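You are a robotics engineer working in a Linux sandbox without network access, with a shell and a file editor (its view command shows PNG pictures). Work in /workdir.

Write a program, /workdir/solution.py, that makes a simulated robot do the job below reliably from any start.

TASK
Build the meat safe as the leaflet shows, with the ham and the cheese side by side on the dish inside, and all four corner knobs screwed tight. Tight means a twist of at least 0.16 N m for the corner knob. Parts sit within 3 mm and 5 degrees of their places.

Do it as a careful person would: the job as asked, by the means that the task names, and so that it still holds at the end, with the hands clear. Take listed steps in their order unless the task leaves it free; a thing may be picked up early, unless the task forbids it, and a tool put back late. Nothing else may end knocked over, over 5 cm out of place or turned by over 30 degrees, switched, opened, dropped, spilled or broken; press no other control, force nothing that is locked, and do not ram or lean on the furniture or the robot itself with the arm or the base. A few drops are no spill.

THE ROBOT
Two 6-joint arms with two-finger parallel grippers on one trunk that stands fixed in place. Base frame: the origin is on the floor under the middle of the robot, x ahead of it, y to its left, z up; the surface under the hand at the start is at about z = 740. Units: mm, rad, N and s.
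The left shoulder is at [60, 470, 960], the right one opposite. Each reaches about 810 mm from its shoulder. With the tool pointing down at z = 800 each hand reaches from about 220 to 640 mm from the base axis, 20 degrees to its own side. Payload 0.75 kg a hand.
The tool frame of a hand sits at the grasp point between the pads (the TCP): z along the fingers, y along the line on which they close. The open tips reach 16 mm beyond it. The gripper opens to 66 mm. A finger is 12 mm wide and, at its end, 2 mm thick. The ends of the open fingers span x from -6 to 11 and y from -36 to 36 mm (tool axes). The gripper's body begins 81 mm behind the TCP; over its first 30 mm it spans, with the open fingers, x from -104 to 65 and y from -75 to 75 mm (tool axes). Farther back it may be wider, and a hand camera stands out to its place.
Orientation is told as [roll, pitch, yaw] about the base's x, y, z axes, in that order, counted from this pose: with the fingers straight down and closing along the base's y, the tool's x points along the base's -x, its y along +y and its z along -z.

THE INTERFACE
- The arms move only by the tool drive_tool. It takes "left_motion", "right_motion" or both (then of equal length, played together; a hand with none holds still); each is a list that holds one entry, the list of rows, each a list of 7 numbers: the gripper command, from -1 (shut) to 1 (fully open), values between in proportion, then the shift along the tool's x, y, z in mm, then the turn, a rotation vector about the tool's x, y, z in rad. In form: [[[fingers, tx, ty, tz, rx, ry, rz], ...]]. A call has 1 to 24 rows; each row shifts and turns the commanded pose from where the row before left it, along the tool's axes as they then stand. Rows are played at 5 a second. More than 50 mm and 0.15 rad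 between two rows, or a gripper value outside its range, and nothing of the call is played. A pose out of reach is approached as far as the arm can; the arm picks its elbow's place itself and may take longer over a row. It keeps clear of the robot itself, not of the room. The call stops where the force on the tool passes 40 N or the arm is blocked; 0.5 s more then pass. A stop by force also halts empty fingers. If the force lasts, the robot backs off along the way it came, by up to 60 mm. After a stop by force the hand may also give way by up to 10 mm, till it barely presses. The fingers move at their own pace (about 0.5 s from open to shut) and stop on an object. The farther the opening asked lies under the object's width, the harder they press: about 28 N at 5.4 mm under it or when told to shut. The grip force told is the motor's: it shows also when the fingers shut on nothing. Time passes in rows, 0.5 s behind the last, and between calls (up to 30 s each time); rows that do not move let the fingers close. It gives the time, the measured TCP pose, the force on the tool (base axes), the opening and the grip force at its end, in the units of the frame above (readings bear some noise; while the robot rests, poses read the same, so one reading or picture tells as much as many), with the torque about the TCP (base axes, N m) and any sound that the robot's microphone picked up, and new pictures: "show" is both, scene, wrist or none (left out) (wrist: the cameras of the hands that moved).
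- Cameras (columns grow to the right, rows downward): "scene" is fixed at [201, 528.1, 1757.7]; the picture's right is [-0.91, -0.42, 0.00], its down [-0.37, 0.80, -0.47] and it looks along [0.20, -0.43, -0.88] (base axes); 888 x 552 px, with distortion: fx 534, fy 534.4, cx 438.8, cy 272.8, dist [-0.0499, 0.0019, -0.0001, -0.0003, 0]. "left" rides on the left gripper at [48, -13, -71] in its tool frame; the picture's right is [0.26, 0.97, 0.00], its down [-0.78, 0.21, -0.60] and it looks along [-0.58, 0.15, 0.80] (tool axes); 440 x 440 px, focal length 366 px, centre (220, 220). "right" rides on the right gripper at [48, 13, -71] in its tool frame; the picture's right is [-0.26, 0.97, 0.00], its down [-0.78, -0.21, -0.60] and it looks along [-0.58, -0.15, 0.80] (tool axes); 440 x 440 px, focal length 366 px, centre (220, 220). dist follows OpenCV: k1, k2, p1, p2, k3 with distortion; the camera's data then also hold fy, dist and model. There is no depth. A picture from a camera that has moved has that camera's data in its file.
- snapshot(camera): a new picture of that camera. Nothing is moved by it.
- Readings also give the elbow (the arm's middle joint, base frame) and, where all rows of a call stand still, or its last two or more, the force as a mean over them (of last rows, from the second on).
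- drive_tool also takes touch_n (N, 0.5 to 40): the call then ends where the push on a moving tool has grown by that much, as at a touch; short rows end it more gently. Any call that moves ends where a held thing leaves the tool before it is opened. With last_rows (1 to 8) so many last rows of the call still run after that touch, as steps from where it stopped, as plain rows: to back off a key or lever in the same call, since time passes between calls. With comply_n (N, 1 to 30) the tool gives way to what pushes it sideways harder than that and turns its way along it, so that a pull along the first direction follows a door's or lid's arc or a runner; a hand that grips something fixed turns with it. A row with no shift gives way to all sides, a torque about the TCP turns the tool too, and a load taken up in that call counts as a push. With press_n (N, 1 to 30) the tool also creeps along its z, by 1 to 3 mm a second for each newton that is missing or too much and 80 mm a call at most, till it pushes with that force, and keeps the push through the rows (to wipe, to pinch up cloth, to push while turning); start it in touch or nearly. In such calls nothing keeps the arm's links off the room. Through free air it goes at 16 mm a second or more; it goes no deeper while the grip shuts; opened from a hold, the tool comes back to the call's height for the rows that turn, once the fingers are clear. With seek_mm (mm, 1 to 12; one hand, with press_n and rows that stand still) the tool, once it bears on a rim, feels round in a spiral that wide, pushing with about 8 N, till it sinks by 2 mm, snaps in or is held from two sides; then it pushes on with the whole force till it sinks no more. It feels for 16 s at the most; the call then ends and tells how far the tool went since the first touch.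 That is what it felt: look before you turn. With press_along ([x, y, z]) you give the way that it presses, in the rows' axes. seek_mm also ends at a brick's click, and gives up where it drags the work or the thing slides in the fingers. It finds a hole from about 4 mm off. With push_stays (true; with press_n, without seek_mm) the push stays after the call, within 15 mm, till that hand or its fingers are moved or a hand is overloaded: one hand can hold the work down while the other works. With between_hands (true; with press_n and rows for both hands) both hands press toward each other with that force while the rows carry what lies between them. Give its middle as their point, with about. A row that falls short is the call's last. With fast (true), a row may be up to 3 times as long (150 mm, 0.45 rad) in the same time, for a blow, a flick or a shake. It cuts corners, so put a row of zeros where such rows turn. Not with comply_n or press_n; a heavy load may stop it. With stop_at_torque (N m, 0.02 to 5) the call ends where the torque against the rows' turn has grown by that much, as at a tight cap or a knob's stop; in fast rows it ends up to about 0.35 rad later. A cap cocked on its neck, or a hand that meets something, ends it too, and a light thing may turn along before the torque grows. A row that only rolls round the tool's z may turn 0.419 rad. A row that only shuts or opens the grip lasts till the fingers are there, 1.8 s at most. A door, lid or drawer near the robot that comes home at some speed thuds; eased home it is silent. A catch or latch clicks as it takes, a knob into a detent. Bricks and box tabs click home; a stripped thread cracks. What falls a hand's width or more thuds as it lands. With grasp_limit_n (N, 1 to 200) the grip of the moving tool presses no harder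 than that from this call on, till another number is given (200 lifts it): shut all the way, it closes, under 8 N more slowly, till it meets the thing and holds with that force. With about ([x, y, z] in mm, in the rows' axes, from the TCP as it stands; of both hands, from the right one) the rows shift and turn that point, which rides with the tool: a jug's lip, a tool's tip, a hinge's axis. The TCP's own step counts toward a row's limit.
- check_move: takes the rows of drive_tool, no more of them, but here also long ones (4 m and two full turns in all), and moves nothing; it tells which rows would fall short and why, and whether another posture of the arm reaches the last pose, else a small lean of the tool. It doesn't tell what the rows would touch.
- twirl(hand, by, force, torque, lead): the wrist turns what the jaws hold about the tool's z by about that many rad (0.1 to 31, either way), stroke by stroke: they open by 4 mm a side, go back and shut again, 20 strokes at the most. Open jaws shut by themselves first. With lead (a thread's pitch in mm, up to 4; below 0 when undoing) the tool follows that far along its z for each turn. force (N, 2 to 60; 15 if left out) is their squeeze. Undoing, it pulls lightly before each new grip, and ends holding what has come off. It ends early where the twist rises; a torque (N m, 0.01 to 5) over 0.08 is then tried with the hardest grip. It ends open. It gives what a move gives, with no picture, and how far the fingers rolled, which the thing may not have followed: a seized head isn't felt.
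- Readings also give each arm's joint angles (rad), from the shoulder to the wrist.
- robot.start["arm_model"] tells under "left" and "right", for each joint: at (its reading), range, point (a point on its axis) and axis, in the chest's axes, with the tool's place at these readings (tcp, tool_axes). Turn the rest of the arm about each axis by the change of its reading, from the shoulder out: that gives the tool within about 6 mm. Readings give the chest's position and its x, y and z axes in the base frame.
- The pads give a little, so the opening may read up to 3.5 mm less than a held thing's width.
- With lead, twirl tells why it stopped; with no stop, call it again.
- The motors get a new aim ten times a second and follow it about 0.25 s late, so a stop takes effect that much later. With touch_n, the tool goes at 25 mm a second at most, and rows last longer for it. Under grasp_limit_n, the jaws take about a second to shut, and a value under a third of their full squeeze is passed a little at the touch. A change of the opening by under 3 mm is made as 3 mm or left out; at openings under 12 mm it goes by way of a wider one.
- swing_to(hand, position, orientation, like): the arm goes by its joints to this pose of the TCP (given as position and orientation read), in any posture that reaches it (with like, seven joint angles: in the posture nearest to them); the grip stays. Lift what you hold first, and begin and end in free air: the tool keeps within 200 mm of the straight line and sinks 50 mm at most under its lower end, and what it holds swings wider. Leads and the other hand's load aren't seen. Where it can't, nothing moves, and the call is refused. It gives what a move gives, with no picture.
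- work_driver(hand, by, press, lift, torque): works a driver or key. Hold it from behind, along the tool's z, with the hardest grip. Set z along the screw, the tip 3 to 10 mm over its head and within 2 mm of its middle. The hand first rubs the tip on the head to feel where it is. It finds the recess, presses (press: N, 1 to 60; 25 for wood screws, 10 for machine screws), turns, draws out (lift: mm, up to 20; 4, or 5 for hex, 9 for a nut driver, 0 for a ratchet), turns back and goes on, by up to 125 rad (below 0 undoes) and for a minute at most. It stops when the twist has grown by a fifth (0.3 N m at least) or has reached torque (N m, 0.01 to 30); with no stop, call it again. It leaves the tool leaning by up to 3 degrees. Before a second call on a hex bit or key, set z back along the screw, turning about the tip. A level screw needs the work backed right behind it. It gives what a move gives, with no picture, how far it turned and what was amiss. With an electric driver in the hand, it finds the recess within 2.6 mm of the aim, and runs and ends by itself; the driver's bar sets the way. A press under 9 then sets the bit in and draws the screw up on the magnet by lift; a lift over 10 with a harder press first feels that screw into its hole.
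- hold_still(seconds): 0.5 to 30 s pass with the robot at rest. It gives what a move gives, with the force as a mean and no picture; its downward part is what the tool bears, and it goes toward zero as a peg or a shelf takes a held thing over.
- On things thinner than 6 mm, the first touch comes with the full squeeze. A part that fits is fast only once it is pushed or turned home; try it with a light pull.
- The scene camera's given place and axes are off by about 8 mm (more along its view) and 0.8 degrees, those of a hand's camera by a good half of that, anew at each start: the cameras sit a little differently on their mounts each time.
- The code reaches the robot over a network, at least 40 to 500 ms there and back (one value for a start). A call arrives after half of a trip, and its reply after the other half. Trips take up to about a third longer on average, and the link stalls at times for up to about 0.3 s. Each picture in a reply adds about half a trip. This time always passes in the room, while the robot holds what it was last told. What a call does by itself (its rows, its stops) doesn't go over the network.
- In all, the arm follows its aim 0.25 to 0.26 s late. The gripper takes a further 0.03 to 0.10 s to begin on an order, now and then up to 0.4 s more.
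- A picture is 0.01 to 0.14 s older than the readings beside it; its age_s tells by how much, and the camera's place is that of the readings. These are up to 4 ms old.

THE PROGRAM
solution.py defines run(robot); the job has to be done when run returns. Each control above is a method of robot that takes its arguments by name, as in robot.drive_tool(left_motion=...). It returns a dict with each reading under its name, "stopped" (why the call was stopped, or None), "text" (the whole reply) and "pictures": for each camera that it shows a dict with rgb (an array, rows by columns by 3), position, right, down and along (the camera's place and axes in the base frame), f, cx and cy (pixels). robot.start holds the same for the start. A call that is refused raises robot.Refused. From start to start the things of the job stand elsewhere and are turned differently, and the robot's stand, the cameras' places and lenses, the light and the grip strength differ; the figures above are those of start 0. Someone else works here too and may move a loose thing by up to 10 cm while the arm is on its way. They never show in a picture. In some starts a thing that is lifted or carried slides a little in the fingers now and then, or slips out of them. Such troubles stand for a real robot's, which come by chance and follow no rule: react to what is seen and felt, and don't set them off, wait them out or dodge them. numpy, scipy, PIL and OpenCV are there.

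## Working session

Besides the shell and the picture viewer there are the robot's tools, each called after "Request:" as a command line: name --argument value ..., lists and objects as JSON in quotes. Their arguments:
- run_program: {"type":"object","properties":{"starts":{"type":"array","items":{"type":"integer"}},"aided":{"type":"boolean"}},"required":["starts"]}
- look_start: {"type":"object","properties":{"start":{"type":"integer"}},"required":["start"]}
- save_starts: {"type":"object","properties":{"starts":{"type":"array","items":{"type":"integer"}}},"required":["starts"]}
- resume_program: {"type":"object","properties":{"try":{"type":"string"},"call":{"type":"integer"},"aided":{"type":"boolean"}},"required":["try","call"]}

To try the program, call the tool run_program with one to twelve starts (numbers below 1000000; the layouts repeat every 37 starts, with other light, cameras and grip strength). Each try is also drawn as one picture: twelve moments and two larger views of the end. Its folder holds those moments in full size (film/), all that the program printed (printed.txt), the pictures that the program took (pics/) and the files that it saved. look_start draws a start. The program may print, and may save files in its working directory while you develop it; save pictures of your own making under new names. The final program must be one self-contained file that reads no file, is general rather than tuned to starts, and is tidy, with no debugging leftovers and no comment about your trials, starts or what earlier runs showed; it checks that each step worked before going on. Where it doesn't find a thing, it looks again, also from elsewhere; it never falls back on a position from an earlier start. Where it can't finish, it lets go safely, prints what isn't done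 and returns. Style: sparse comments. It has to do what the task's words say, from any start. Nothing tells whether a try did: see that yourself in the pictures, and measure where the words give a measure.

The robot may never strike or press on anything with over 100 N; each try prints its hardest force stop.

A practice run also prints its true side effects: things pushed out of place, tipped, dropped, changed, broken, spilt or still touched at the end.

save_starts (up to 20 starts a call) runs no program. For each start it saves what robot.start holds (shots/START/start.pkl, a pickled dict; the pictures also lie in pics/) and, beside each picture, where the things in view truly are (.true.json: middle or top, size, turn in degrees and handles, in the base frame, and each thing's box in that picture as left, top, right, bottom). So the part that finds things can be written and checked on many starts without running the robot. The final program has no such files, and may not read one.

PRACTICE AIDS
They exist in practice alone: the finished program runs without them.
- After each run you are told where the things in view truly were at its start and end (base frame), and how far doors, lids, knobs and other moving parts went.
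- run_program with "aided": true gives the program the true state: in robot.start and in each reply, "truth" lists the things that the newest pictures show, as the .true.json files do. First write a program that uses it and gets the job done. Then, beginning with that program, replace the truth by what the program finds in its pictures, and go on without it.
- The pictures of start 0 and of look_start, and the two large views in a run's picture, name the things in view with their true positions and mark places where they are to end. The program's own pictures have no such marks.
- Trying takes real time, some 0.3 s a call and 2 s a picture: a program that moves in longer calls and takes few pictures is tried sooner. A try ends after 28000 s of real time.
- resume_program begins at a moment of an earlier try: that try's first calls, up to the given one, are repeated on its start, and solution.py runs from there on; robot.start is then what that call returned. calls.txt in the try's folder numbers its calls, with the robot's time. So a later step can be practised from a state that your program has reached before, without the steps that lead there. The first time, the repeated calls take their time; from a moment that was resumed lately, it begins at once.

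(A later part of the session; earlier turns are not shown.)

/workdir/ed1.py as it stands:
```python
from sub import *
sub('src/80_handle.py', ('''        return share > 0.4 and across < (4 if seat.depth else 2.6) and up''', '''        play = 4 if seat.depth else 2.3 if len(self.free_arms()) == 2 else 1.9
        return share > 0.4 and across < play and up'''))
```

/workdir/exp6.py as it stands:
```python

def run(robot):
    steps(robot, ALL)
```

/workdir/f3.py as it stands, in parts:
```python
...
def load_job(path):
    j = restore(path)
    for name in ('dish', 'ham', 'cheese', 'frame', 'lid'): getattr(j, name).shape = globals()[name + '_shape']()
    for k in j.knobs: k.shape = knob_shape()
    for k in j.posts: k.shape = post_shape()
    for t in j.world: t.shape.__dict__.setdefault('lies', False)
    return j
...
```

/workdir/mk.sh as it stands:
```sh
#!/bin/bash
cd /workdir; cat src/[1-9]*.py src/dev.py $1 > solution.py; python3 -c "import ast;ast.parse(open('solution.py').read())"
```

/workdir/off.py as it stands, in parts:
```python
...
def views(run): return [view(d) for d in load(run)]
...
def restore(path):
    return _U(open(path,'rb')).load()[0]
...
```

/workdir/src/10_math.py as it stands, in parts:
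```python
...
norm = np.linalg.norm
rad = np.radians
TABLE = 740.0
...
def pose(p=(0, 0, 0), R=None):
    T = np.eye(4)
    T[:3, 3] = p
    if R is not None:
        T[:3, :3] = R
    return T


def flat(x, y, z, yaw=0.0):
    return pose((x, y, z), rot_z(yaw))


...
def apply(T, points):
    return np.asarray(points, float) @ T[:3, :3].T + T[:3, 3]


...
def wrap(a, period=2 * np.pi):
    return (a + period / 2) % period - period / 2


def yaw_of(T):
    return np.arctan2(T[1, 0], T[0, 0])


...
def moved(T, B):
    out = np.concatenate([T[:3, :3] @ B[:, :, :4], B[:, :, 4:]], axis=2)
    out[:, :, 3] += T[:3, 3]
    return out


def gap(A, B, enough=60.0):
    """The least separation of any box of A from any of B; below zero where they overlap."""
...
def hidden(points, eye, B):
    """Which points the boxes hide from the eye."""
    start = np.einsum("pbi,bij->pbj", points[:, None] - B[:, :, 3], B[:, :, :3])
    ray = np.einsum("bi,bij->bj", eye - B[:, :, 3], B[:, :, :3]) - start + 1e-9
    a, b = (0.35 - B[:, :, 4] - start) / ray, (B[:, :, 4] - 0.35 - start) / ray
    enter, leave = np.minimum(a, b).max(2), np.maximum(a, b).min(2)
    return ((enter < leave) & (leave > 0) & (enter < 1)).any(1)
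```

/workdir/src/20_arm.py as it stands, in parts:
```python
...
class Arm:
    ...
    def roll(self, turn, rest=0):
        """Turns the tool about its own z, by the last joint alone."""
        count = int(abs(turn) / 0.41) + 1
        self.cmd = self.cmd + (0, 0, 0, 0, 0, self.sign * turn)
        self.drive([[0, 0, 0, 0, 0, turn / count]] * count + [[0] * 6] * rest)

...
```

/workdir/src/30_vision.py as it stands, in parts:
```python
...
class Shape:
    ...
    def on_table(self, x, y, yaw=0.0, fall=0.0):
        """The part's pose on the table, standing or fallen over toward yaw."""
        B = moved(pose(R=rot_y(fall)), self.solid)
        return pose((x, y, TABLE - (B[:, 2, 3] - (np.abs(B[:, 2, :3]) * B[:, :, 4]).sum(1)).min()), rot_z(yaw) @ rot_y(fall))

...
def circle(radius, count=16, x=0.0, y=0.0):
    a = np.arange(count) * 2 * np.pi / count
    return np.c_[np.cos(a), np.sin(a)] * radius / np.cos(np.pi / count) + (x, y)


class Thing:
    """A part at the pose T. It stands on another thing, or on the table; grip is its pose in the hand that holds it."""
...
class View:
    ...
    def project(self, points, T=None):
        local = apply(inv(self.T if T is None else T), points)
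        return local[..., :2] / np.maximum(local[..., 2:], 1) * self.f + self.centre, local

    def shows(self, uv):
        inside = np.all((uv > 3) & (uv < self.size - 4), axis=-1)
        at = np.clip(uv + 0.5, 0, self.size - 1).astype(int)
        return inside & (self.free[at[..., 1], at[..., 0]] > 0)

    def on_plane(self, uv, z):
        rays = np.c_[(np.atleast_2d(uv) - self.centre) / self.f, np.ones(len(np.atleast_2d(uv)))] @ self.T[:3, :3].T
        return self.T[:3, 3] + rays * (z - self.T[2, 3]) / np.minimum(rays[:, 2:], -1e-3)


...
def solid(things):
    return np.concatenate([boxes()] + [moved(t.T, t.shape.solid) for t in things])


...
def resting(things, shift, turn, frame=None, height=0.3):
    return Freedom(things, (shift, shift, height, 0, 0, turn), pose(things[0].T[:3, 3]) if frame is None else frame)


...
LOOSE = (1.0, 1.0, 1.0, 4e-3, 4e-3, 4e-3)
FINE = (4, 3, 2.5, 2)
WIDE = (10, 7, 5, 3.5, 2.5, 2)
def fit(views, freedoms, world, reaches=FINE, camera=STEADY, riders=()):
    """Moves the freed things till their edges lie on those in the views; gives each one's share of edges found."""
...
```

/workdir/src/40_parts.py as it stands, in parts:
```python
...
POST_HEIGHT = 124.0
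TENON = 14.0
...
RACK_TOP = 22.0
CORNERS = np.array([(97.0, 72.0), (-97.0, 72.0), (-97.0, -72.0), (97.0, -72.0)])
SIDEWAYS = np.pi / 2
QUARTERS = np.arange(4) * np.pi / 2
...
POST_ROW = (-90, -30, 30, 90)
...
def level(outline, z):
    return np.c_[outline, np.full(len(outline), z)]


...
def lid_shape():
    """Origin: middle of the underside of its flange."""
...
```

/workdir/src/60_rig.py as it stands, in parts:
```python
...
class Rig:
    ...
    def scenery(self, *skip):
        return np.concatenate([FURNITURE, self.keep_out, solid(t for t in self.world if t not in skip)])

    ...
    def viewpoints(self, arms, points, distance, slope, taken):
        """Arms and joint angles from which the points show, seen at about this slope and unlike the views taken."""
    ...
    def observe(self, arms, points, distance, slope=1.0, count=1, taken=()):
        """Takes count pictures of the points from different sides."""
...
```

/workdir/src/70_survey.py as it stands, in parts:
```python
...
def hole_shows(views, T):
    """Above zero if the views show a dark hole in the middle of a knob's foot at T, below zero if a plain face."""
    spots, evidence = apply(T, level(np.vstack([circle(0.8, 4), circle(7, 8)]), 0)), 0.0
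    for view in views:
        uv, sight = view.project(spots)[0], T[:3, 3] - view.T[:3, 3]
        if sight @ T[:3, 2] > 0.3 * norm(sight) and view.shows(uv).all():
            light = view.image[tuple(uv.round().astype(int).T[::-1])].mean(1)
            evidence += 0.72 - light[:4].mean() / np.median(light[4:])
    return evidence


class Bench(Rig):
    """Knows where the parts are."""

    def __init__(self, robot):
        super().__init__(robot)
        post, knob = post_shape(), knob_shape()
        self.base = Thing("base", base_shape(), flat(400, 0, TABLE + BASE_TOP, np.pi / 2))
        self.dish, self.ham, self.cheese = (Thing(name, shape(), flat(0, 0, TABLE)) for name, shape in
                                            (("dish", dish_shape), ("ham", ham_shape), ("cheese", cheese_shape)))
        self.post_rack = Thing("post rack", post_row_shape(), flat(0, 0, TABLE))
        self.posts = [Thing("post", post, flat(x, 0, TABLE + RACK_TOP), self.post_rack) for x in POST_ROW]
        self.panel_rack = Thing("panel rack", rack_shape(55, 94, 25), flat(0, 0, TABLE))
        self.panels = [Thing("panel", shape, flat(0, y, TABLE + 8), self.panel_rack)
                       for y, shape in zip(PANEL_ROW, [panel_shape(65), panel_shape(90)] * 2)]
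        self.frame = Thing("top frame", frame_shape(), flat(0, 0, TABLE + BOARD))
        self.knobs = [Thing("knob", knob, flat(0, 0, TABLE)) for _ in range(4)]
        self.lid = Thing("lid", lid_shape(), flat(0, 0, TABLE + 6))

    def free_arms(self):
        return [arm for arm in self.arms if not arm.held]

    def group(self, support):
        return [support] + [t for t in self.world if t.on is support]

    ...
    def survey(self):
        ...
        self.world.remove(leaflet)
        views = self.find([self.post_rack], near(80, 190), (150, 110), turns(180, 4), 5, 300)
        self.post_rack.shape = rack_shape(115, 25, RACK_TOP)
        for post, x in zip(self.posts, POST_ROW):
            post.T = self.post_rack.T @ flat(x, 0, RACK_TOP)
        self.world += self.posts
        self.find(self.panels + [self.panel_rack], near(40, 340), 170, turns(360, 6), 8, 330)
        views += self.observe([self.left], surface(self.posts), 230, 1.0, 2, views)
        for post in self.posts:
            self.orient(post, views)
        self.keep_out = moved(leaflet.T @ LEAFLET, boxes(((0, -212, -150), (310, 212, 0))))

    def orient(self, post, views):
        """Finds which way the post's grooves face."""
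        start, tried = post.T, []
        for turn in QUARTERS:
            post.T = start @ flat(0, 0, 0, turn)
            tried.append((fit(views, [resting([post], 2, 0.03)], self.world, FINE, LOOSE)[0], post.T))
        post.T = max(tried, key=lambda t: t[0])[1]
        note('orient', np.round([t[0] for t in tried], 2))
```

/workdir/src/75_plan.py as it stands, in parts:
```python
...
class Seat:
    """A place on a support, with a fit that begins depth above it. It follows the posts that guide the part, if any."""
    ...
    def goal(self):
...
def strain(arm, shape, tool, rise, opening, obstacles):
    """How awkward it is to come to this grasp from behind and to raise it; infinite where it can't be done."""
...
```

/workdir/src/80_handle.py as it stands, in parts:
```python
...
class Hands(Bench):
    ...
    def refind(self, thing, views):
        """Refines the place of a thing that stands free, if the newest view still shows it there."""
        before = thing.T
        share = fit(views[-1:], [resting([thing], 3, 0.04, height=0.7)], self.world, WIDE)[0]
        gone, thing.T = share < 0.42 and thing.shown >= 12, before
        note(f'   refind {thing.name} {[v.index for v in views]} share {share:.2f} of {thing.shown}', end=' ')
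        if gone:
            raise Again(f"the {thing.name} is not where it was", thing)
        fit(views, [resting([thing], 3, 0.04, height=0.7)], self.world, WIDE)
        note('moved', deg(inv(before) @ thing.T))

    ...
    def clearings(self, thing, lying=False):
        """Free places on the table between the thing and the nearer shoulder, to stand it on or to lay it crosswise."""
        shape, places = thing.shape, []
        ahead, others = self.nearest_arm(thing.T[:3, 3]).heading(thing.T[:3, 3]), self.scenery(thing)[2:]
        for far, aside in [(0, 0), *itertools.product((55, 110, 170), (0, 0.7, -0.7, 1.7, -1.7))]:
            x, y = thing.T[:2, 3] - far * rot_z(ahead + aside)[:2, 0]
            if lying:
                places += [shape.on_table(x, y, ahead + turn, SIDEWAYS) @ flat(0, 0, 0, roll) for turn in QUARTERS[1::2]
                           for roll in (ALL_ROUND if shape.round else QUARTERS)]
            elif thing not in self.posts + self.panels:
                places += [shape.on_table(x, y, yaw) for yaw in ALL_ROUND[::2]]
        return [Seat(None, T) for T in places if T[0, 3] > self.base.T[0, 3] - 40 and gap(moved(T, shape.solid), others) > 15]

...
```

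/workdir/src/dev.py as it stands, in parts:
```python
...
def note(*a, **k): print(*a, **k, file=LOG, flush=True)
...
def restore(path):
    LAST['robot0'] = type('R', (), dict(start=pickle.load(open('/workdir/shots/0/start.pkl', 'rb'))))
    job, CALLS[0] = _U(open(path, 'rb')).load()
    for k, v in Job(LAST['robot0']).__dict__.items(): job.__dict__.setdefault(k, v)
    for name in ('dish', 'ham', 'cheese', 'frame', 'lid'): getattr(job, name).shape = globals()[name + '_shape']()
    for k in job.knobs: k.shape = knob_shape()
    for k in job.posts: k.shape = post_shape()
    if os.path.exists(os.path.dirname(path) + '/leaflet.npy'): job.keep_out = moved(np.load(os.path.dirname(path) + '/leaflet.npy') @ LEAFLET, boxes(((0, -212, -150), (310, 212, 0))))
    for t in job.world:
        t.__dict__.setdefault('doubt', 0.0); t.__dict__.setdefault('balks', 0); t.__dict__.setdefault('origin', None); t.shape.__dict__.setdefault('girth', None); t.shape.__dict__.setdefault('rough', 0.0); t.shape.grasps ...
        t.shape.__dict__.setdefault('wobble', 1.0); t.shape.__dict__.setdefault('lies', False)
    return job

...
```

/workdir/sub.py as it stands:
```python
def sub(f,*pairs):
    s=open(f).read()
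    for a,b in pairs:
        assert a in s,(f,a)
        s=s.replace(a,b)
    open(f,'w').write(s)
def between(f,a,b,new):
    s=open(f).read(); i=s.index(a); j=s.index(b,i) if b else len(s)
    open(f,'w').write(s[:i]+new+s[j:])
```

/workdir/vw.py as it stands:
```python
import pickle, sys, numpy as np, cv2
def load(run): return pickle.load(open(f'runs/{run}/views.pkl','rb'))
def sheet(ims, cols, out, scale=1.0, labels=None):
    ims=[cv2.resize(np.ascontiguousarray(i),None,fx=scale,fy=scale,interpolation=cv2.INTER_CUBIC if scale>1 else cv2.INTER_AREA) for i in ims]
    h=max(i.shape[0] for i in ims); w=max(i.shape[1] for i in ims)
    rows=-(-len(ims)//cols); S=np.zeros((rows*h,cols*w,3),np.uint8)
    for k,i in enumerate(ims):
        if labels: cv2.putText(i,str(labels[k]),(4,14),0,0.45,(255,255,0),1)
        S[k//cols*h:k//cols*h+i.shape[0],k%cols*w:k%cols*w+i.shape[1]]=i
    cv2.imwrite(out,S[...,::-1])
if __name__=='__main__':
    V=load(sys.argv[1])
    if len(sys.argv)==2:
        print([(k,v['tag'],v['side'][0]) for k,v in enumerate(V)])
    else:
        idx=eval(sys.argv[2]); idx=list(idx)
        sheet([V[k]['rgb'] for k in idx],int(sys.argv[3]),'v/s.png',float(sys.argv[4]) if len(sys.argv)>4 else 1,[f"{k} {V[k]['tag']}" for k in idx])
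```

View /workdir/v/s.png

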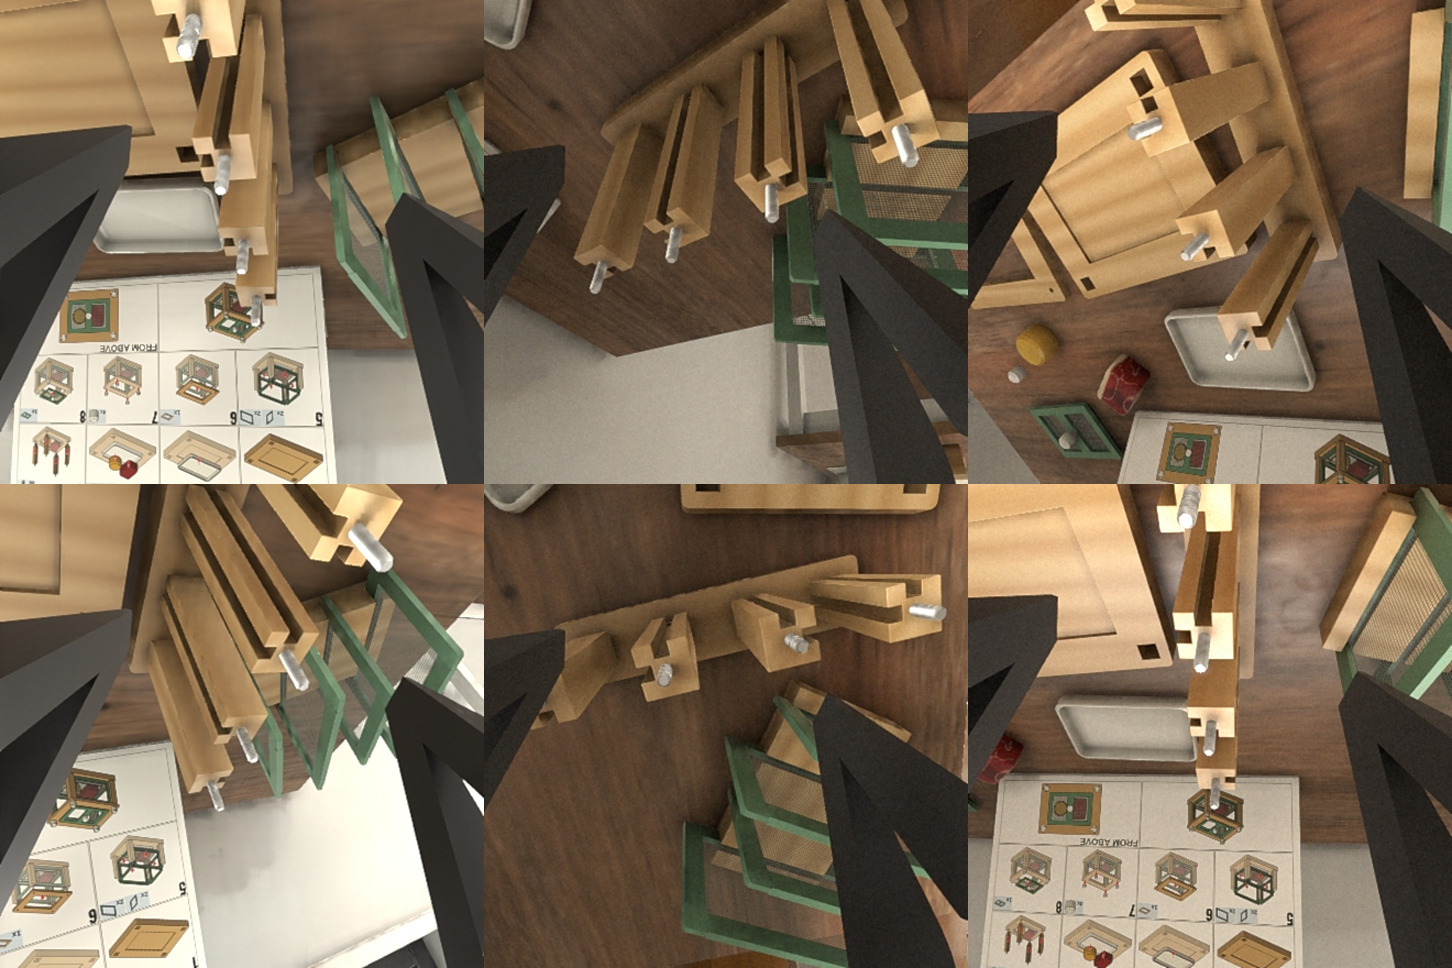

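```bash
cd /workdir; cat > g1.py <<'EOF'
from off import *
import os
def groove_shows(views, T, cover):
    """Above zero if the views show a dark groove in the post's side toward +x, below zero if a plain face."""
    evidence = 0.0
    for view, z in itertools.product(views, np.arange(20, POST_HEIGHT, 12)):
        spots = apply(T, [(13.5, y, z) for y in (0, -8.5, 8.5)])
        uv, sight = view.project(spots)[0], view.T[:3, 3] - spots[0]
        if norm(uv[1] - uv[2]) > 8 and sight @ T[:3, 0] > 0.15 * norm(sight) and view.shows(uv).all() \
                and not hidden(spots, view.T[:3, 3], np.concatenate([cover, view.blockers])).any():
            light = np.log(view.image[tuple(uv.round().astype(int).T[::-1])].sum(1) + 30)
            evidence += np.clip(light[1:].min() - light[0], 0, 0.2) / 0.1 - 1
    return evidence
allm=[]
for r in sorted(os.listdir('runs')):
    if r[:3] not in ('036','043','045','046') or not os.path.exists(f'runs/{r}/ck_survey.pkl') or not os.path.exists(f'runs/{r}/views.pkl'): continue
    try: j=restore(f'runs/{r}/ck_survey.pkl')
    except Exception as e: print(r,e); continue
    D=load(r)
    idx=[k for k,d in enumerate(D) if d['tag'].endswith('survey') and d['side']=='left'][-2:]
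    idx=[k for k,d in enumerate(D) if k<idx[0] and d['tag']=='survey/find' and d['side']=='left' and 'leaflet' not in [t[0] for t in d['things']] and 'dish' in [t[0] for t in d['things']] ]+idx
    V=[view(D[k]) for k in idx]
    s=''; m=[]; old=''; dy=[]
    for p,x in zip(j.posts,POST_ROW):
        T0=j.post_rack.T@flat(x,0,RACK_TOP); T1=pose(p.T[:3,3],T0[:3,:3])
        cover=solid(t for t in j.world if t is not p)
        e=np.array([groove_shows(V,T1@flat(0,0,0,a),cover) for a in QUARTERS])
        sc=e+np.roll(e,-1); k=sc.argmax(); s+=str(k); m.append(np.sort(sc)[-1]-np.sort(sc)[-2])
        old+=str(int(round(wrap(yaw_of(p.T)-yaw_of(T0))/np.pi*2))%4); dy.append(57.3*wrap(yaw_of(p.T)-yaw_of(T0),np.pi/2))
    allm+=m
    print(r,len(idx),old,s,'' if s in('3230','2101') else 'WRONG',np.round(m,1))
print(np.percentile(allm,[0,5,25,50]))
EOF
python3 g1.py
```

```text
036_start100 7 2100 2101  [24.3 38.1 16.7 15.3]
036_start101 7 3230 3230  [14.  32.9 24.9 13. ]
036_start102 8 2230 3230  [14.  29.7 35.6 10.4]
036_start103 6 2101 2101  [18.3 15.9 20.  15.6]
036_start104 6 3230 3230  [18.  34.  31.7  5.8]
036_start106 7 3230 3230  [22.7 24.8 30.4 14.7]
036_start108 8 2101 2101  [ 6.8 26.4 42.  11.4]
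036_start109 8 2101 2101  [ 5.5 39.7 43.4 13.7]
036_start110 6 0230 3230  [16.  27.4 23.3 14.2]
036_start111 8 2101 2101  [11.8 35.7 25.4  6. ]
036_start112 9 3230 3230  [25.  55.3 43.7 17.7]
043_start101 9 3230 3230  [23.9 35.4 40.   5.7]
043_start102 10 3230 3230  [30.8 43.2 27.6  7.8]
043_start107 6 3230 3230  [16.  40.4 33.4 13.4]
043_start109 10 2101 2101  [20.  51.4 52.5 11.5]
043_start110 7 3230 3230  [16.  28.6 21.  13.7]
043_start111 10 2101 2101  [ 3.8 31.5 43.1 27.4]
043_start115 9 2101 2101  [12.9 41.6 32.   8. ]
043_start116 7 3230 3230  [12.6 30.6 28.7 14.6]
043_start117 10 2101 2101  [ 5.9 23.9 34.2 20.1]
043_start118 9 2101 2101  [ 8.1 18.9 21.8 16.2]
043_start68 10 3230 3230  [ 7.  37.6 22.3 13. ]
045_start0 10 3230 3230  [23.  49.5 38.6  9.4]
045_start13 9 2101 2101  [ 1.7 15.9 20.5 18.7]
045_start15 8 3230 3230  [31.3 39.1 35.   3.5]
045_start17 7 3230 3230  [13.9 23.3 12.7  4.7]
045_start2 9 2101 2101  [ 6.9 30.1 22.8 17. ]
045_start21 9 3230 3230  [17.6 43.8 17.6  1.6]
045_start26 8 3230 3230  [15.7 26.5 29.7 13.5]
045_start27 9 3230 3230  [ 7.1 29.9 37.8  7.9]
045_start31 9 2101 2101  [ 8.2 14.9 36.9  6. ]
045_start32 9 2101 2101  [16.2 23.6 54.  19.8]
045_start35 7 2101 2100 WRONG [19.9 33.  26.5  3. ]
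045_start7 11 3230 3230  [23.7 39.9 31.  10.6]
046_start1 7 3230 3230  [14.  30.  41.4 14. ]
046_start10 7 3230 3230  [19.  30.9 33.9 17.6]
046_start12 7 3230 3230  [20.  26.  27.9 10.1]
046_start14 9 2101 2101  [11.5 24.9 35.4 10.9]
046_start19 10 3230 3230  [16.  30.9 31.9 16. ]
046_start20 12 3230 3230  [35.6 52.9 33.8  6.4]
046_start22 6 3230 3230  [27.3 30.6 10.   7. ]
046_start25 9 2101 2101  [ 5.1 45.8 52.5 18.7]
046_start3 6 3230 3230  [14.5 38.3 27.3 12.3]
046_start5 6 3230 3230  [17.4 35.  30.6  9.7]
046_start6 7 3230 3230  [23.5 14.   9.   6.2]
046_start8 7 2101 2101  [10.8 29.  30.7 19.5]
[ 1.58  5.78 13.62 20.75]
```

```bash
cd /workdir; sed -i 's/T1=pose(p.T\[:3,3\],T0\[:3,:3\])/T1=T0; print(np.round((p.T-T0)[:3,3],1),end=" ") if r[:3]=="043" else 0/' g1.py; python3 g1.py | awk '/WRONG/ || /043/ || /^\[ *[0-9.]+ +[0-9.]+ +[0-9.]+ +[0-9.]+ *\]$/'
```

```text
[0.2 0.3 0.2] [0.2 0.2 0.2] [0.5 0.1 0.2] [0.5 0.  0.4] 043_start101 9 3230 3230  [20.9 35.6 39.8  4.8]
[-0.2 -0.7  0.2] [-0.2 -0.6  0.2] [ 0.1 -0.   0.3] [ 0.  -0.5  0.3] 043_start102 10 3230 3230  [30.9 43.3 27.8 10.1]
[ 1.  -0.2  0.3] [ 0.9 -0.2  0.4] [ 1.2 -1.   0.3] [ 1.5 -1.1  0.2] 043_start107 6 3230 3230  [15.  41.2 32.6 16. ]
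[ 0.  -0.5  0.3] [-0.2 -0.5  0.3] [0.1 0.1 0.3] [ 0.4 -0.5  0.2] 043_start109 10 2101 2101  [19.7 47.6 52.5  8.5]
[-0.7 -0.3  0.2] [-0.3  0.   0.2] [ 0.1 -0.3  0.2] [ 0.1 -0.3  0.4] 043_start110 7 3230 3230  [16.  28.1 20.9 15.3]
[0.5 0.3 0.2] [0.3 0.4 0.1] [-0.5 -0.2  0.3] [-0.3  0.1  0.2] 043_start111 10 2101 2101  [ 4.  30.8 42.4 27. ]
[ 0.2 -0.3  0.3] [-0.  -0.4  0.3] [-0.1 -0.4  0.3] [0.1 0.  0.3] 043_start115 9 2101 2101  [13.6 41.2 28.8  8. ]
[ 0.9 -0.5  0.3] [ 0.8 -0.5  0.3] [ 0.8 -0.3  0.4] [ 0.6 -0.1  0.3] 043_start116 7 3230 3230  [13.2 28.3 29.  15.1]
[ 0.9 -0.2  0.1] [ 1.1 -0.3  0.3] [ 0.8 -0.1  0.4] [ 0.8 -0.4  0.3] 043_start117 10 2101 2101  [ 6.7 22.9 34.9 21.9]
[ 1.  -0.8  0.4] [ 0.4 -0.8  0.3] [ 0.4 -0.6  0.5] [ 0.3 -0.7  0.3] 043_start118 9 2101 2101  [ 8.4 27.3 21.2 11.9]
[ 0.7 -1.2  0. ] [ 1.1 -0.1  0.2] [ 0.9 -0.   0.2] [ 0.4 -0.3  0.3] 043_start68 10 3230 3230  [ 4.1 34.4 37.2 14.5]
[ 1.39  5.48 13.21 21.06]
```

```bash
cd /workdir; cat > ed2.py <<'EOF'
from sub import *
sub('src/70_survey.py',
('''class Bench(Rig):''','''def groove_shows(views, T, cover):
    """Above zero if the views show a dark groove in the +x side of a post at T, below zero if a plain face."""
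    evidence = 0.0
    for view, z in itertools.product(views, np.arange(20, POST_HEIGHT, 12)):
        spots, eye = apply(T, [(13.5, y, z) for y in (0, -8.5, 8.5)]), view.T[:3, 3]
        uv = view.project(spots)[0]
        facing = (eye - spots[0]) @ T[:3, 0] > 0.15 * norm(eye - spots[0]) and norm(uv[1] - uv[2]) > 8
        if facing and view.shows(uv).all() and not hidden(spots, eye, np.concatenate([cover, view.blockers])).any():
            light = np.log(view.light(uv) + 10)
            evidence += np.clip(10 * (light[1:].min() - light[0]), 0, 2) - 1
    return evidence


class Bench(Rig):'''),
('''light = view.image[tuple(uv.round().astype(int).T[::-1])].mean(1)''','light = view.light(uv)'),
('''        for post in self.posts:
            self.orient(post, views)
''','''        for post in self.posts:
            self.orient(post, views)
        fit(views[-4:], [resting(self.group(self.post_rack), 2, 0.02)], self.world, FINE, LOOSE)
        self.span = np.percentile([t.T[1, 3] for t in self.world], (0, 100))
'''),
('''        self.lid = Thing("lid", lid_shape(), flat(0, 0, TABLE + 6))
''','''        self.lid = Thing("lid", lid_shape(), flat(0, 0, TABLE + 6))
        self.span = None
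'''))
between('src/70_survey.py','    def orient(self',None,'''    def orient(self, post, views):
        """Finds which way the post's grooves face, with more views where that is in doubt."""
        cover = solid(t for t in self.world if t is not post)
        for left in (3, 2, 1, 0):
            sides = np.array([groove_shows(views, post.T @ flat(0, 0, 0, a), cover) for a in QUARTERS])
            pairs = sides + np.roll(sides, -1)
            note('orient', np.round(sides, 1))
            if np.diff(np.sort(pairs))[-1] > 8 or not left:
                break
            views += self.observe(self.free_arms(), apply(post.T, level(circle(16, 4), 80)), 220, 0.7, taken=views[-2:])
        post.T = post.T @ flat(0, 0, 0, QUARTERS[pairs.argmax()])
''')
sub('src/30_vision.py',
('''    def on_plane(self, uv, z):
        rays = np.c_[(np.atleast_2d(uv) - self.centre) / self.f, np.ones(len(np.atleast_2d(uv)))] @ self.T[:3, :3].T
        return self.T[:3, 3] + rays * (z - self.T[2, 3]) / np.minimum(rays[:, 2:], -1e-3)
''','''    def light(self, uv):
        return self.image[tuple(uv.round().astype(int).T[::-1])].mean(1)
'''))
sub('src/80_handle.py',
('''        before = thing.T
        share = fit(views[-1:], [resting([thing], 3, 0.04, height=0.7)], self.world, WIDE)[0]''',
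'''        before, turn = thing.T, 0.004 if thing.on and thing in self.posts else 0.04
        share = fit(views[-1:], [resting([thing], 3, turn, height=0.7)], self.world, WIDE)[0]'''),
('''        fit(views, [resting([thing], 3, 0.04, height=0.7)], self.world, WIDE)''','''        fit(views, [resting([thing], 3, turn, height=0.7)], self.world, WIDE)'''),
('''        return [Seat(None, T) for T in places if T[0, 3] > self.base.T[0, 3] - 40 and gap(moved(T, shape.solid), others) > 15]''',
'''        on_table = lambda T: T[0, 3] > self.base.T[0, 3] - 40 and self.span[0] < T[1, 3] < self.span[1]
        return [Seat(None, T) for T in places if on_table(T) and gap(moved(T, shape.solid), others) > 15]'''))
EOF
grep -n on_plane src/*.py; python3 ed2.py; for r in 3 10 25; do echo == $r; grep -n "located post\|FAILED\|PLAN post\|DROP" runs/046_start$r/log.txt; done; cat exp20.py
```

```text
src/30_vision.py:145:    def on_plane(self, uv, z):
== 3
39:FAILED the right arm cannot reach [ 550. -440.  830.]
74:   located post [534.  412.4 753.2] yaw -129.4 lean 90.0
75:FAILED the post is out of reach
== 10
39:FAILED the right arm cannot reach [ 550. -520.  830.]
74:   located post [572.7 435.1 752.7] yaw 86.9 lean 90.0
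75:FAILED the post is out of reach
== 25
40:FAILED the right arm cannot reach [ 530. -300.  830.]
75:   located post [567.7 417.1 752.9] yaw -168.0 lean 90.0
76:FAILED the post is out of reach

def free_spot(self, arm, thing):
    others = solid(t for t in self.world if t is not thing)
    best = None
    for x in range(330, 620, 20):
        for y in range(-520, 560, 20):
            p = np.array([x, y, 760.])
            if not 330 < norm((p - arm.shoulder)[:2]) < 500 or x < self.base.T[0, 3] + 10 or y < self.base.T[1, 3] - 540 or y > self.base.T[1, 3] + 480: continue
            g = gap(boxes(slab(5, 5, 745, 790, x, y)), np.concatenate([others, self.keep_out]), 200)
            if best is None or g > best[0]: best = g, p
    note('SPOT', best)
    return best[1]
def drop(self, thing, height, tip):
    home = Seat(thing.on, inv(thing.on.T) @ thing.T if thing.on else thing.T.copy(), TENON * bool(thing.on))
    arm = self.nearest_arm(thing.T[:3, 3])
    p = free_spot(self, arm, thing)
    plan = choose(self, [thing], [home])
    arm = plan.arm
    self.pick(arm, thing, plan.grasp)
    if not arm.held: self.pick(arm, thing, choose(self, [thing], [home]).grasp)
    T = hand((p[0], p[1], TABLE + height), arm.heading(p), tip)
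    self.go(arm, T)
    arm.jaws(66, rest=6)
    arm.held = None
    thing.T = thing.shape.on_table(*thing.T[:2, 3], yaw_of(thing.T))
    arm.move(behind(arm.tool(), 40), step=10)
    self.recover(thing)
    seats = [Seat(home.support, home.place @ flat(0, 0, 0, a), home.depth) for a in QUARTERS]
    self.install([thing], seats)
def flip(self):
    knob = min(self.knobs, key=lambda k: abs(norm((k.T[:3, 3] - self.right.shoulder)[:2]) - 430))
    home = [Seat(None, knob.T @ flat(0, 0, 0, a)) for a in ALL_ROUND]
    self.install([knob], self.clearings(knob, lying=True))
    note('LYING', show(knob.T))
    self.install([knob], [Seat(None, knob.shape.on_table(*s.place[:2, 3], yaw_of(s.place), np.pi)) for s in self.clearings(knob)])
    note('FLIPPED', show(knob.T))
    knob.T = knob.shape.on_table(*knob.T[:2, 3])
    self.locate(knob)
    self.install([knob], home)
def trial(self, name):
    note('=====', name)
    try:
        if name == 'flip': flip(self)
        if name == 'knob': drop(self, min(self.knobs, key=lambda k: -k.T[0, 3]), 90, self.rng.uniform(0.3, 0.9))
        if name == 'cheese': drop(self, self.cheese, 70, 1.1)
        if name == 'post': drop(self, self.posts[0], 160, 0.3)
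        print(name, 'ok')
    except Failed as e:
        print(name, 'FAILED', e); note('FAILED', e); traceback.print_exc(file=LOG); self.clear()
Job.trial = trial
def run(robot):
    k = int(robot.start['left_position'][0] * 10) % 2
    steps(robot, [('survey',)] + ([('trial', 'flip'), ('trial', 'cheese')] if k else [('trial', 'knob'), ('trial', 'post')]))
```

```bash
cd /workdir; cat > g4.py <<'EOF'
from f3 import *
for r,(x,y,yaw) in ((3,(534,412,-129.4)),(10,(572,435,86.9)),(25,(567,417,-168)),(3,(430,-120,30)),(3,(560,250,80))):
    j=load_job(f'runs/046_start{r}/ck_survey.pkl'); j.span=np.percentile([t.T[1,3] for t in j.world],(0,100))
    p=j.posts[0]; p.on=None
    for roll in (0,):
        p.T=p.shape.on_table(x,y,rad(yaw),SIDEWAYS)@flat(0,0,0,roll)
        ob=j.scenery(p)
        c=[(round(g.cost+strain(a,p.shape,p.T@g.entry,p.shape.rise,p.shape.opening,ob),1),a.side,round(57.3*np.arccos(-g.pose[2,2])),g.pose[2,3].round(),round(57.3*np.arccos(-(p.T@g.pose)[2,2]))) for g in p.shape.grasps for a in j.arms]
        print(r,j.span,gap(solid([p]),ob[2:]),sorted(c)[:8], len(j.clearings(p,True)))
        home=[Seat(j.post_rack,flat(-90,0,RACK_TOP,a),TENON) for a in QUARTERS]+[Seat(j.base,flat(cx,cy,0,a),TENON) for cx,cy in CORNERS for a in QUARTERS]
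        for g in p.shape.grasps:
            if abs(np.arccos(-g.pose[2,2])-1.2)<0.45 and abs(g.pose[1,1])>.9 and g.pose[0,2]>0:
                print('   ',round(57.3*np.arccos(-g.pose[2,2])),g.pose[2,3].round(),[round(min(strain(j.left,p.shape,s.goal()@g.pose,32,34,ob) for s in home[4*k:4*k+4]),1) for k in range(5)])
EOF
python3 g4.py
```

```text
3 [-556.62  351.75] -24.735039776534805 [(inf, 'left', 0, np.float64(106.0), 90), (inf, 'left', 0, np.float64(106.0), 90), (inf, 'left', 0, np.float64(106.0), 90), (inf, 'left', 0, np.float64(106.0), 90), (inf, 'left', 11, np.float64(106.0), 79), (inf, 'left', 11, np.float64(106.0), 79), (inf, 'left', 11, np.float64(106.0), 90), (inf, 'left', 11, np.float64(106.0), 90)] 0
    46 106.0 [np.float64(0.7), np.float64(1.1), np.float64(0.4), inf, inf]
    46 90.0 [np.float64(0.8), inf, np.float64(0.4), inf, inf]
    52 106.0 [np.float64(0.7), np.float64(1.5), np.float64(0.6), np.float64(0.7), inf]
    52 90.0 [np.float64(0.9), inf, np.float64(0.6), np.float64(0.7), inf]
    46 86.0 [np.float64(1.0), inf, np.float64(0.5), inf, inf]
    54 85.0 [inf, inf, np.float64(0.7), np.float64(0.4), inf]
    90 80.0 [inf, inf, np.float64(1.6), inf, inf]
10 [-630.91  390.89] 60.0 [(np.float64(4.4), 'left', 54, np.float64(85.0), 36), (np.float64(5.1), 'left', 46, np.float64(86.0), 44), (np.float64(7.2), 'left', 90, np.float64(80.0), 0), (inf, 'left', 0, np.float64(106.0), 90), (inf, 'left', 0, np.float64(106.0), 90), (inf, 'left', 0, np.float64(106.0), 90), (inf, 'left', 0, np.float64(106.0), 90), (inf, 'left', 11, np.float64(106.0), 79)] 20
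    46 106.0 [np.float64(1.5), np.float64(0.4), np.float64(0.3), inf, np.float64(1.0)]
    46 90.0 [inf, np.float64(0.6), np.float64(0.3), inf, np.float64(1.3)]
    52 106.0 [inf, np.float64(0.3), np.float64(0.5), inf, np.float64(1.0)]
    52 90.0 [inf, np.float64(0.6), np.float64(0.5), inf, inf]
    46 86.0 [inf, np.float64(0.7), np.float64(0.4), inf, np.float64(1.2)]
    54 85.0 [inf, np.float64(0.9), np.float64(0.6), inf, np.float64(1.2)]
    90 80.0 [inf, inf, np.float64(1.0), inf, inf]
25 [-602.26  355.42] -3.3605390737654712 [(inf, 'left', 0, np.float64(106.0), 90), (inf, 'left', 0, np.float64(106.0), 90), (inf, 'left', 0, np.float64(106.0), 90), (inf, 'left', 0, np.float64(106.0), 90), (inf, 'left', 11, np.float64(106.0), 79), (inf, 'left', 11, np.float64(106.0), 79), (inf, 'left', 11, np.float64(106.0), 90), (inf, 'left', 11, np.float64(106.0), 90)] 16
    46 106.0 [np.float64(1.0), np.float64(1.4), np.float64(0.4), inf, np.float64(1.2)]
    46 90.0 [inf, np.float64(1.4), np.float64(0.4), inf, inf]
    52 106.0 [inf, inf, np.float64(0.6), inf, np.float64(1.2)]
    52 90.0 [inf, inf, np.float64(0.6), inf, inf]
    46 86.0 [inf, inf, np.float64(0.5), inf, inf]
    54 85.0 [inf, inf, np.float64(0.7), np.float64(0.5), inf]
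    90 80.0 [inf, inf, inf, inf, inf]
3 [-556.62  351.75] -25.999999999999936 [(inf, 'left', 0, np.float64(106.0), 90), (inf, 'left', 0, np.float64(106.0), 90), (inf, 'left', 0, np.float64(106.0), 90), (inf, 'left', 0, np.float64(106.0), 90), (inf, 'left', 11, np.float64(106.0), 79), (inf, 'left', 11, np.float64(106.0), 79), (inf, 'left', 11, np.float64(106.0), 90), (inf, 'left', 11, np.float64(106.0), 90)] 0
    46 106.0 [np.float64(0.7), np.float64(1.1), np.float64(0.4), inf, inf]
    46 90.0 [np.float64(0.8), inf, np.float64(0.4), inf, inf]
    52 106.0 [np.float64(0.7), np.float64(1.5), np.float64(0.6), np.float64(0.7), inf]
    52 90.0 [np.float64(0.9), inf, np.float64(0.6), np.float64(0.7), inf]
    46 86.0 [np.float64(1.0), inf, np.float64(0.5), inf, inf]
    54 85.0 [inf, inf, np.float64(0.7), np.float64(0.4), inf]
    90 80.0 [inf, inf, np.float64(1.6), inf, inf]
3 [-556.62  351.75] 14.584603145040418 [(inf, 'left', 0, np.float64(106.0), 90), (inf, 'left', 0, np.float64(106.0), 90), (inf, 'left', 0, np.float64(106.0), 90), (inf, 'left', 0, np.float64(106.0), 90), (inf, 'left', 11, np.float64(106.0), 79), (inf, 'left', 11, np.float64(106.0), 79), (inf, 'left', 11, np.float64(106.0), 90), (inf, 'left', 11, np.float64(106.0), 90)] 20
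    46 106.0 [np.float64(0.7), np.float64(1.1), np.float64(0.4), inf, inf]
    46 90.0 [np.float64(0.8), inf, np.float64(0.4), inf, inf]
    52 106.0 [np.float64(0.7), np.float64(1.5), np.float64(0.6), np.float64(0.7), inf]
    52 90.0 [np.float64(0.9), inf, np.float64(0.6), np.float64(0.7), inf]
    46 86.0 [np.float64(1.0), inf, np.float64(0.5), inf, inf]
    54 85.0 [inf, inf, np.float64(0.7), np.float64(0.4), inf]
    90 80.0 [inf, inf, np.float64(1.6), inf, inf]
```

```bash
cd /workdir; sed -i "s/    for k, v in Job(LAST\['robot0'\])/    for k, v in Job(LAST['robot0'])/" src/dev.py; ./mk.sh exp6.py; cat > g5.py <<'EOF'
from off import *
j=restore('runs/045_start35/ck_survey.pkl'); D=load('045_start35')
idx=[k for k,d in enumerate(D) if d['tag'].endswith('survey') and d['side']=='left'][-2:]
V=[view(D[k]) for k in idx]
j.observe=lambda *a,**k: (print('observe',j.viewpoints(a[0],a[1],a[2],a[3],k['taken'])[:1]),[])[1]
for p in j.posts: j.orient(p,V)
print(fit(V[-4:], [resting(j.group(j.post_rack), 2, 0.02)], j.world, FINE, LOOSE))
EOF
python3 g5.py
```

```text
orient [ 0.   9.  -6.9  0. ]
observe [(<off.Arm object at 0x7f9348e9b620>, array([0.5 , 0.57, 1.01, 0.23, 1.48, 2.08]))]
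orient [ 0.   9.  -6.9  0. ]
observe [(<off.Arm object at 0x7f9348e9b620>, array([0.5 , 0.57, 1.01, 0.23, 1.48, 2.08]))]
orient [ 0.   9.  -6.9  0. ]
observe [(<off.Arm object at 0x7f9348e9b620>, array([0.5 , 0.57, 1.01, 0.23, 1.48, 2.08]))]
orient [ 0.   9.  -6.9  0. ]
orient [  0.   0.  -7. -11.]
observe [(<off.Arm object at 0x7f9348e9b620>, array([ 1.07,  0.58,  1.21, -0.52,  1.57,  1.95]))]
orient [  0.   0.  -7. -11.]
observe [(<off.Arm object at 0x7f9348e9b620>, array([ 1.07,  0.58,  1.21, -0.52,  1.57,  1.95]))]
orient [  0.   0.  -7. -11.]
observe [(<off.Arm object at 0x7f9348e9b620>, array([ 1.07,  0.58,  1.21, -0.52,  1.57,  1.95]))]
orient [  0.   0.  -7. -11.]
orient [ 6.   0.   0.  -8.8]
observe [(<off.Arm object at 0x7f9348e9b620>, array([ 1.06,  0.75,  0.89, -0.33,  1.98,  1.5 ]))]
orient [ 6.   0.   0.  -8.8]
observe [(<off.Arm object at 0x7f9348e9b620>, array([ 1.06,  0.75,  0.89, -0.33,  1.98,  1.5 ]))]
orient [ 6.   0.   0.  -8.8]
observe [(<off.Arm object at 0x7f9348e9b620>, array([ 1.06,  0.75,  0.89, -0.33,  1.98,  1.5 ]))]
orient [ 6.   0.   0.  -8.8]
orient [0.  3.6 0.  0. ]
observe [(<off.Arm object at 0x7f9362e6cb90>, array([ 0.97,  0.73,  1.05,  0.64,  1.06, -0.59]))]
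orient [0.  3.6 0.  0. ]
observe [(<off.Arm object at 0x7f9362e6cb90>, array([ 0.97,  0.73,  1.05,  0.64,  1.06, -0.59]))]
orient [0.  3.6 0.  0. ]
observe [(<off.Arm object at 0x7f9362e6cb90>, array([ 0.97,  0.73,  1.05,  0.64,  1.06, -0.59]))]
orient [0.  3.6 0.  0. ]
[np.float64(0.9813084112149533), np.float64(0.8496732026143791), np.float64(0.8583690987124464), np.float64(0.8210116731517509), np.float64(0.9014084507042254)]
```

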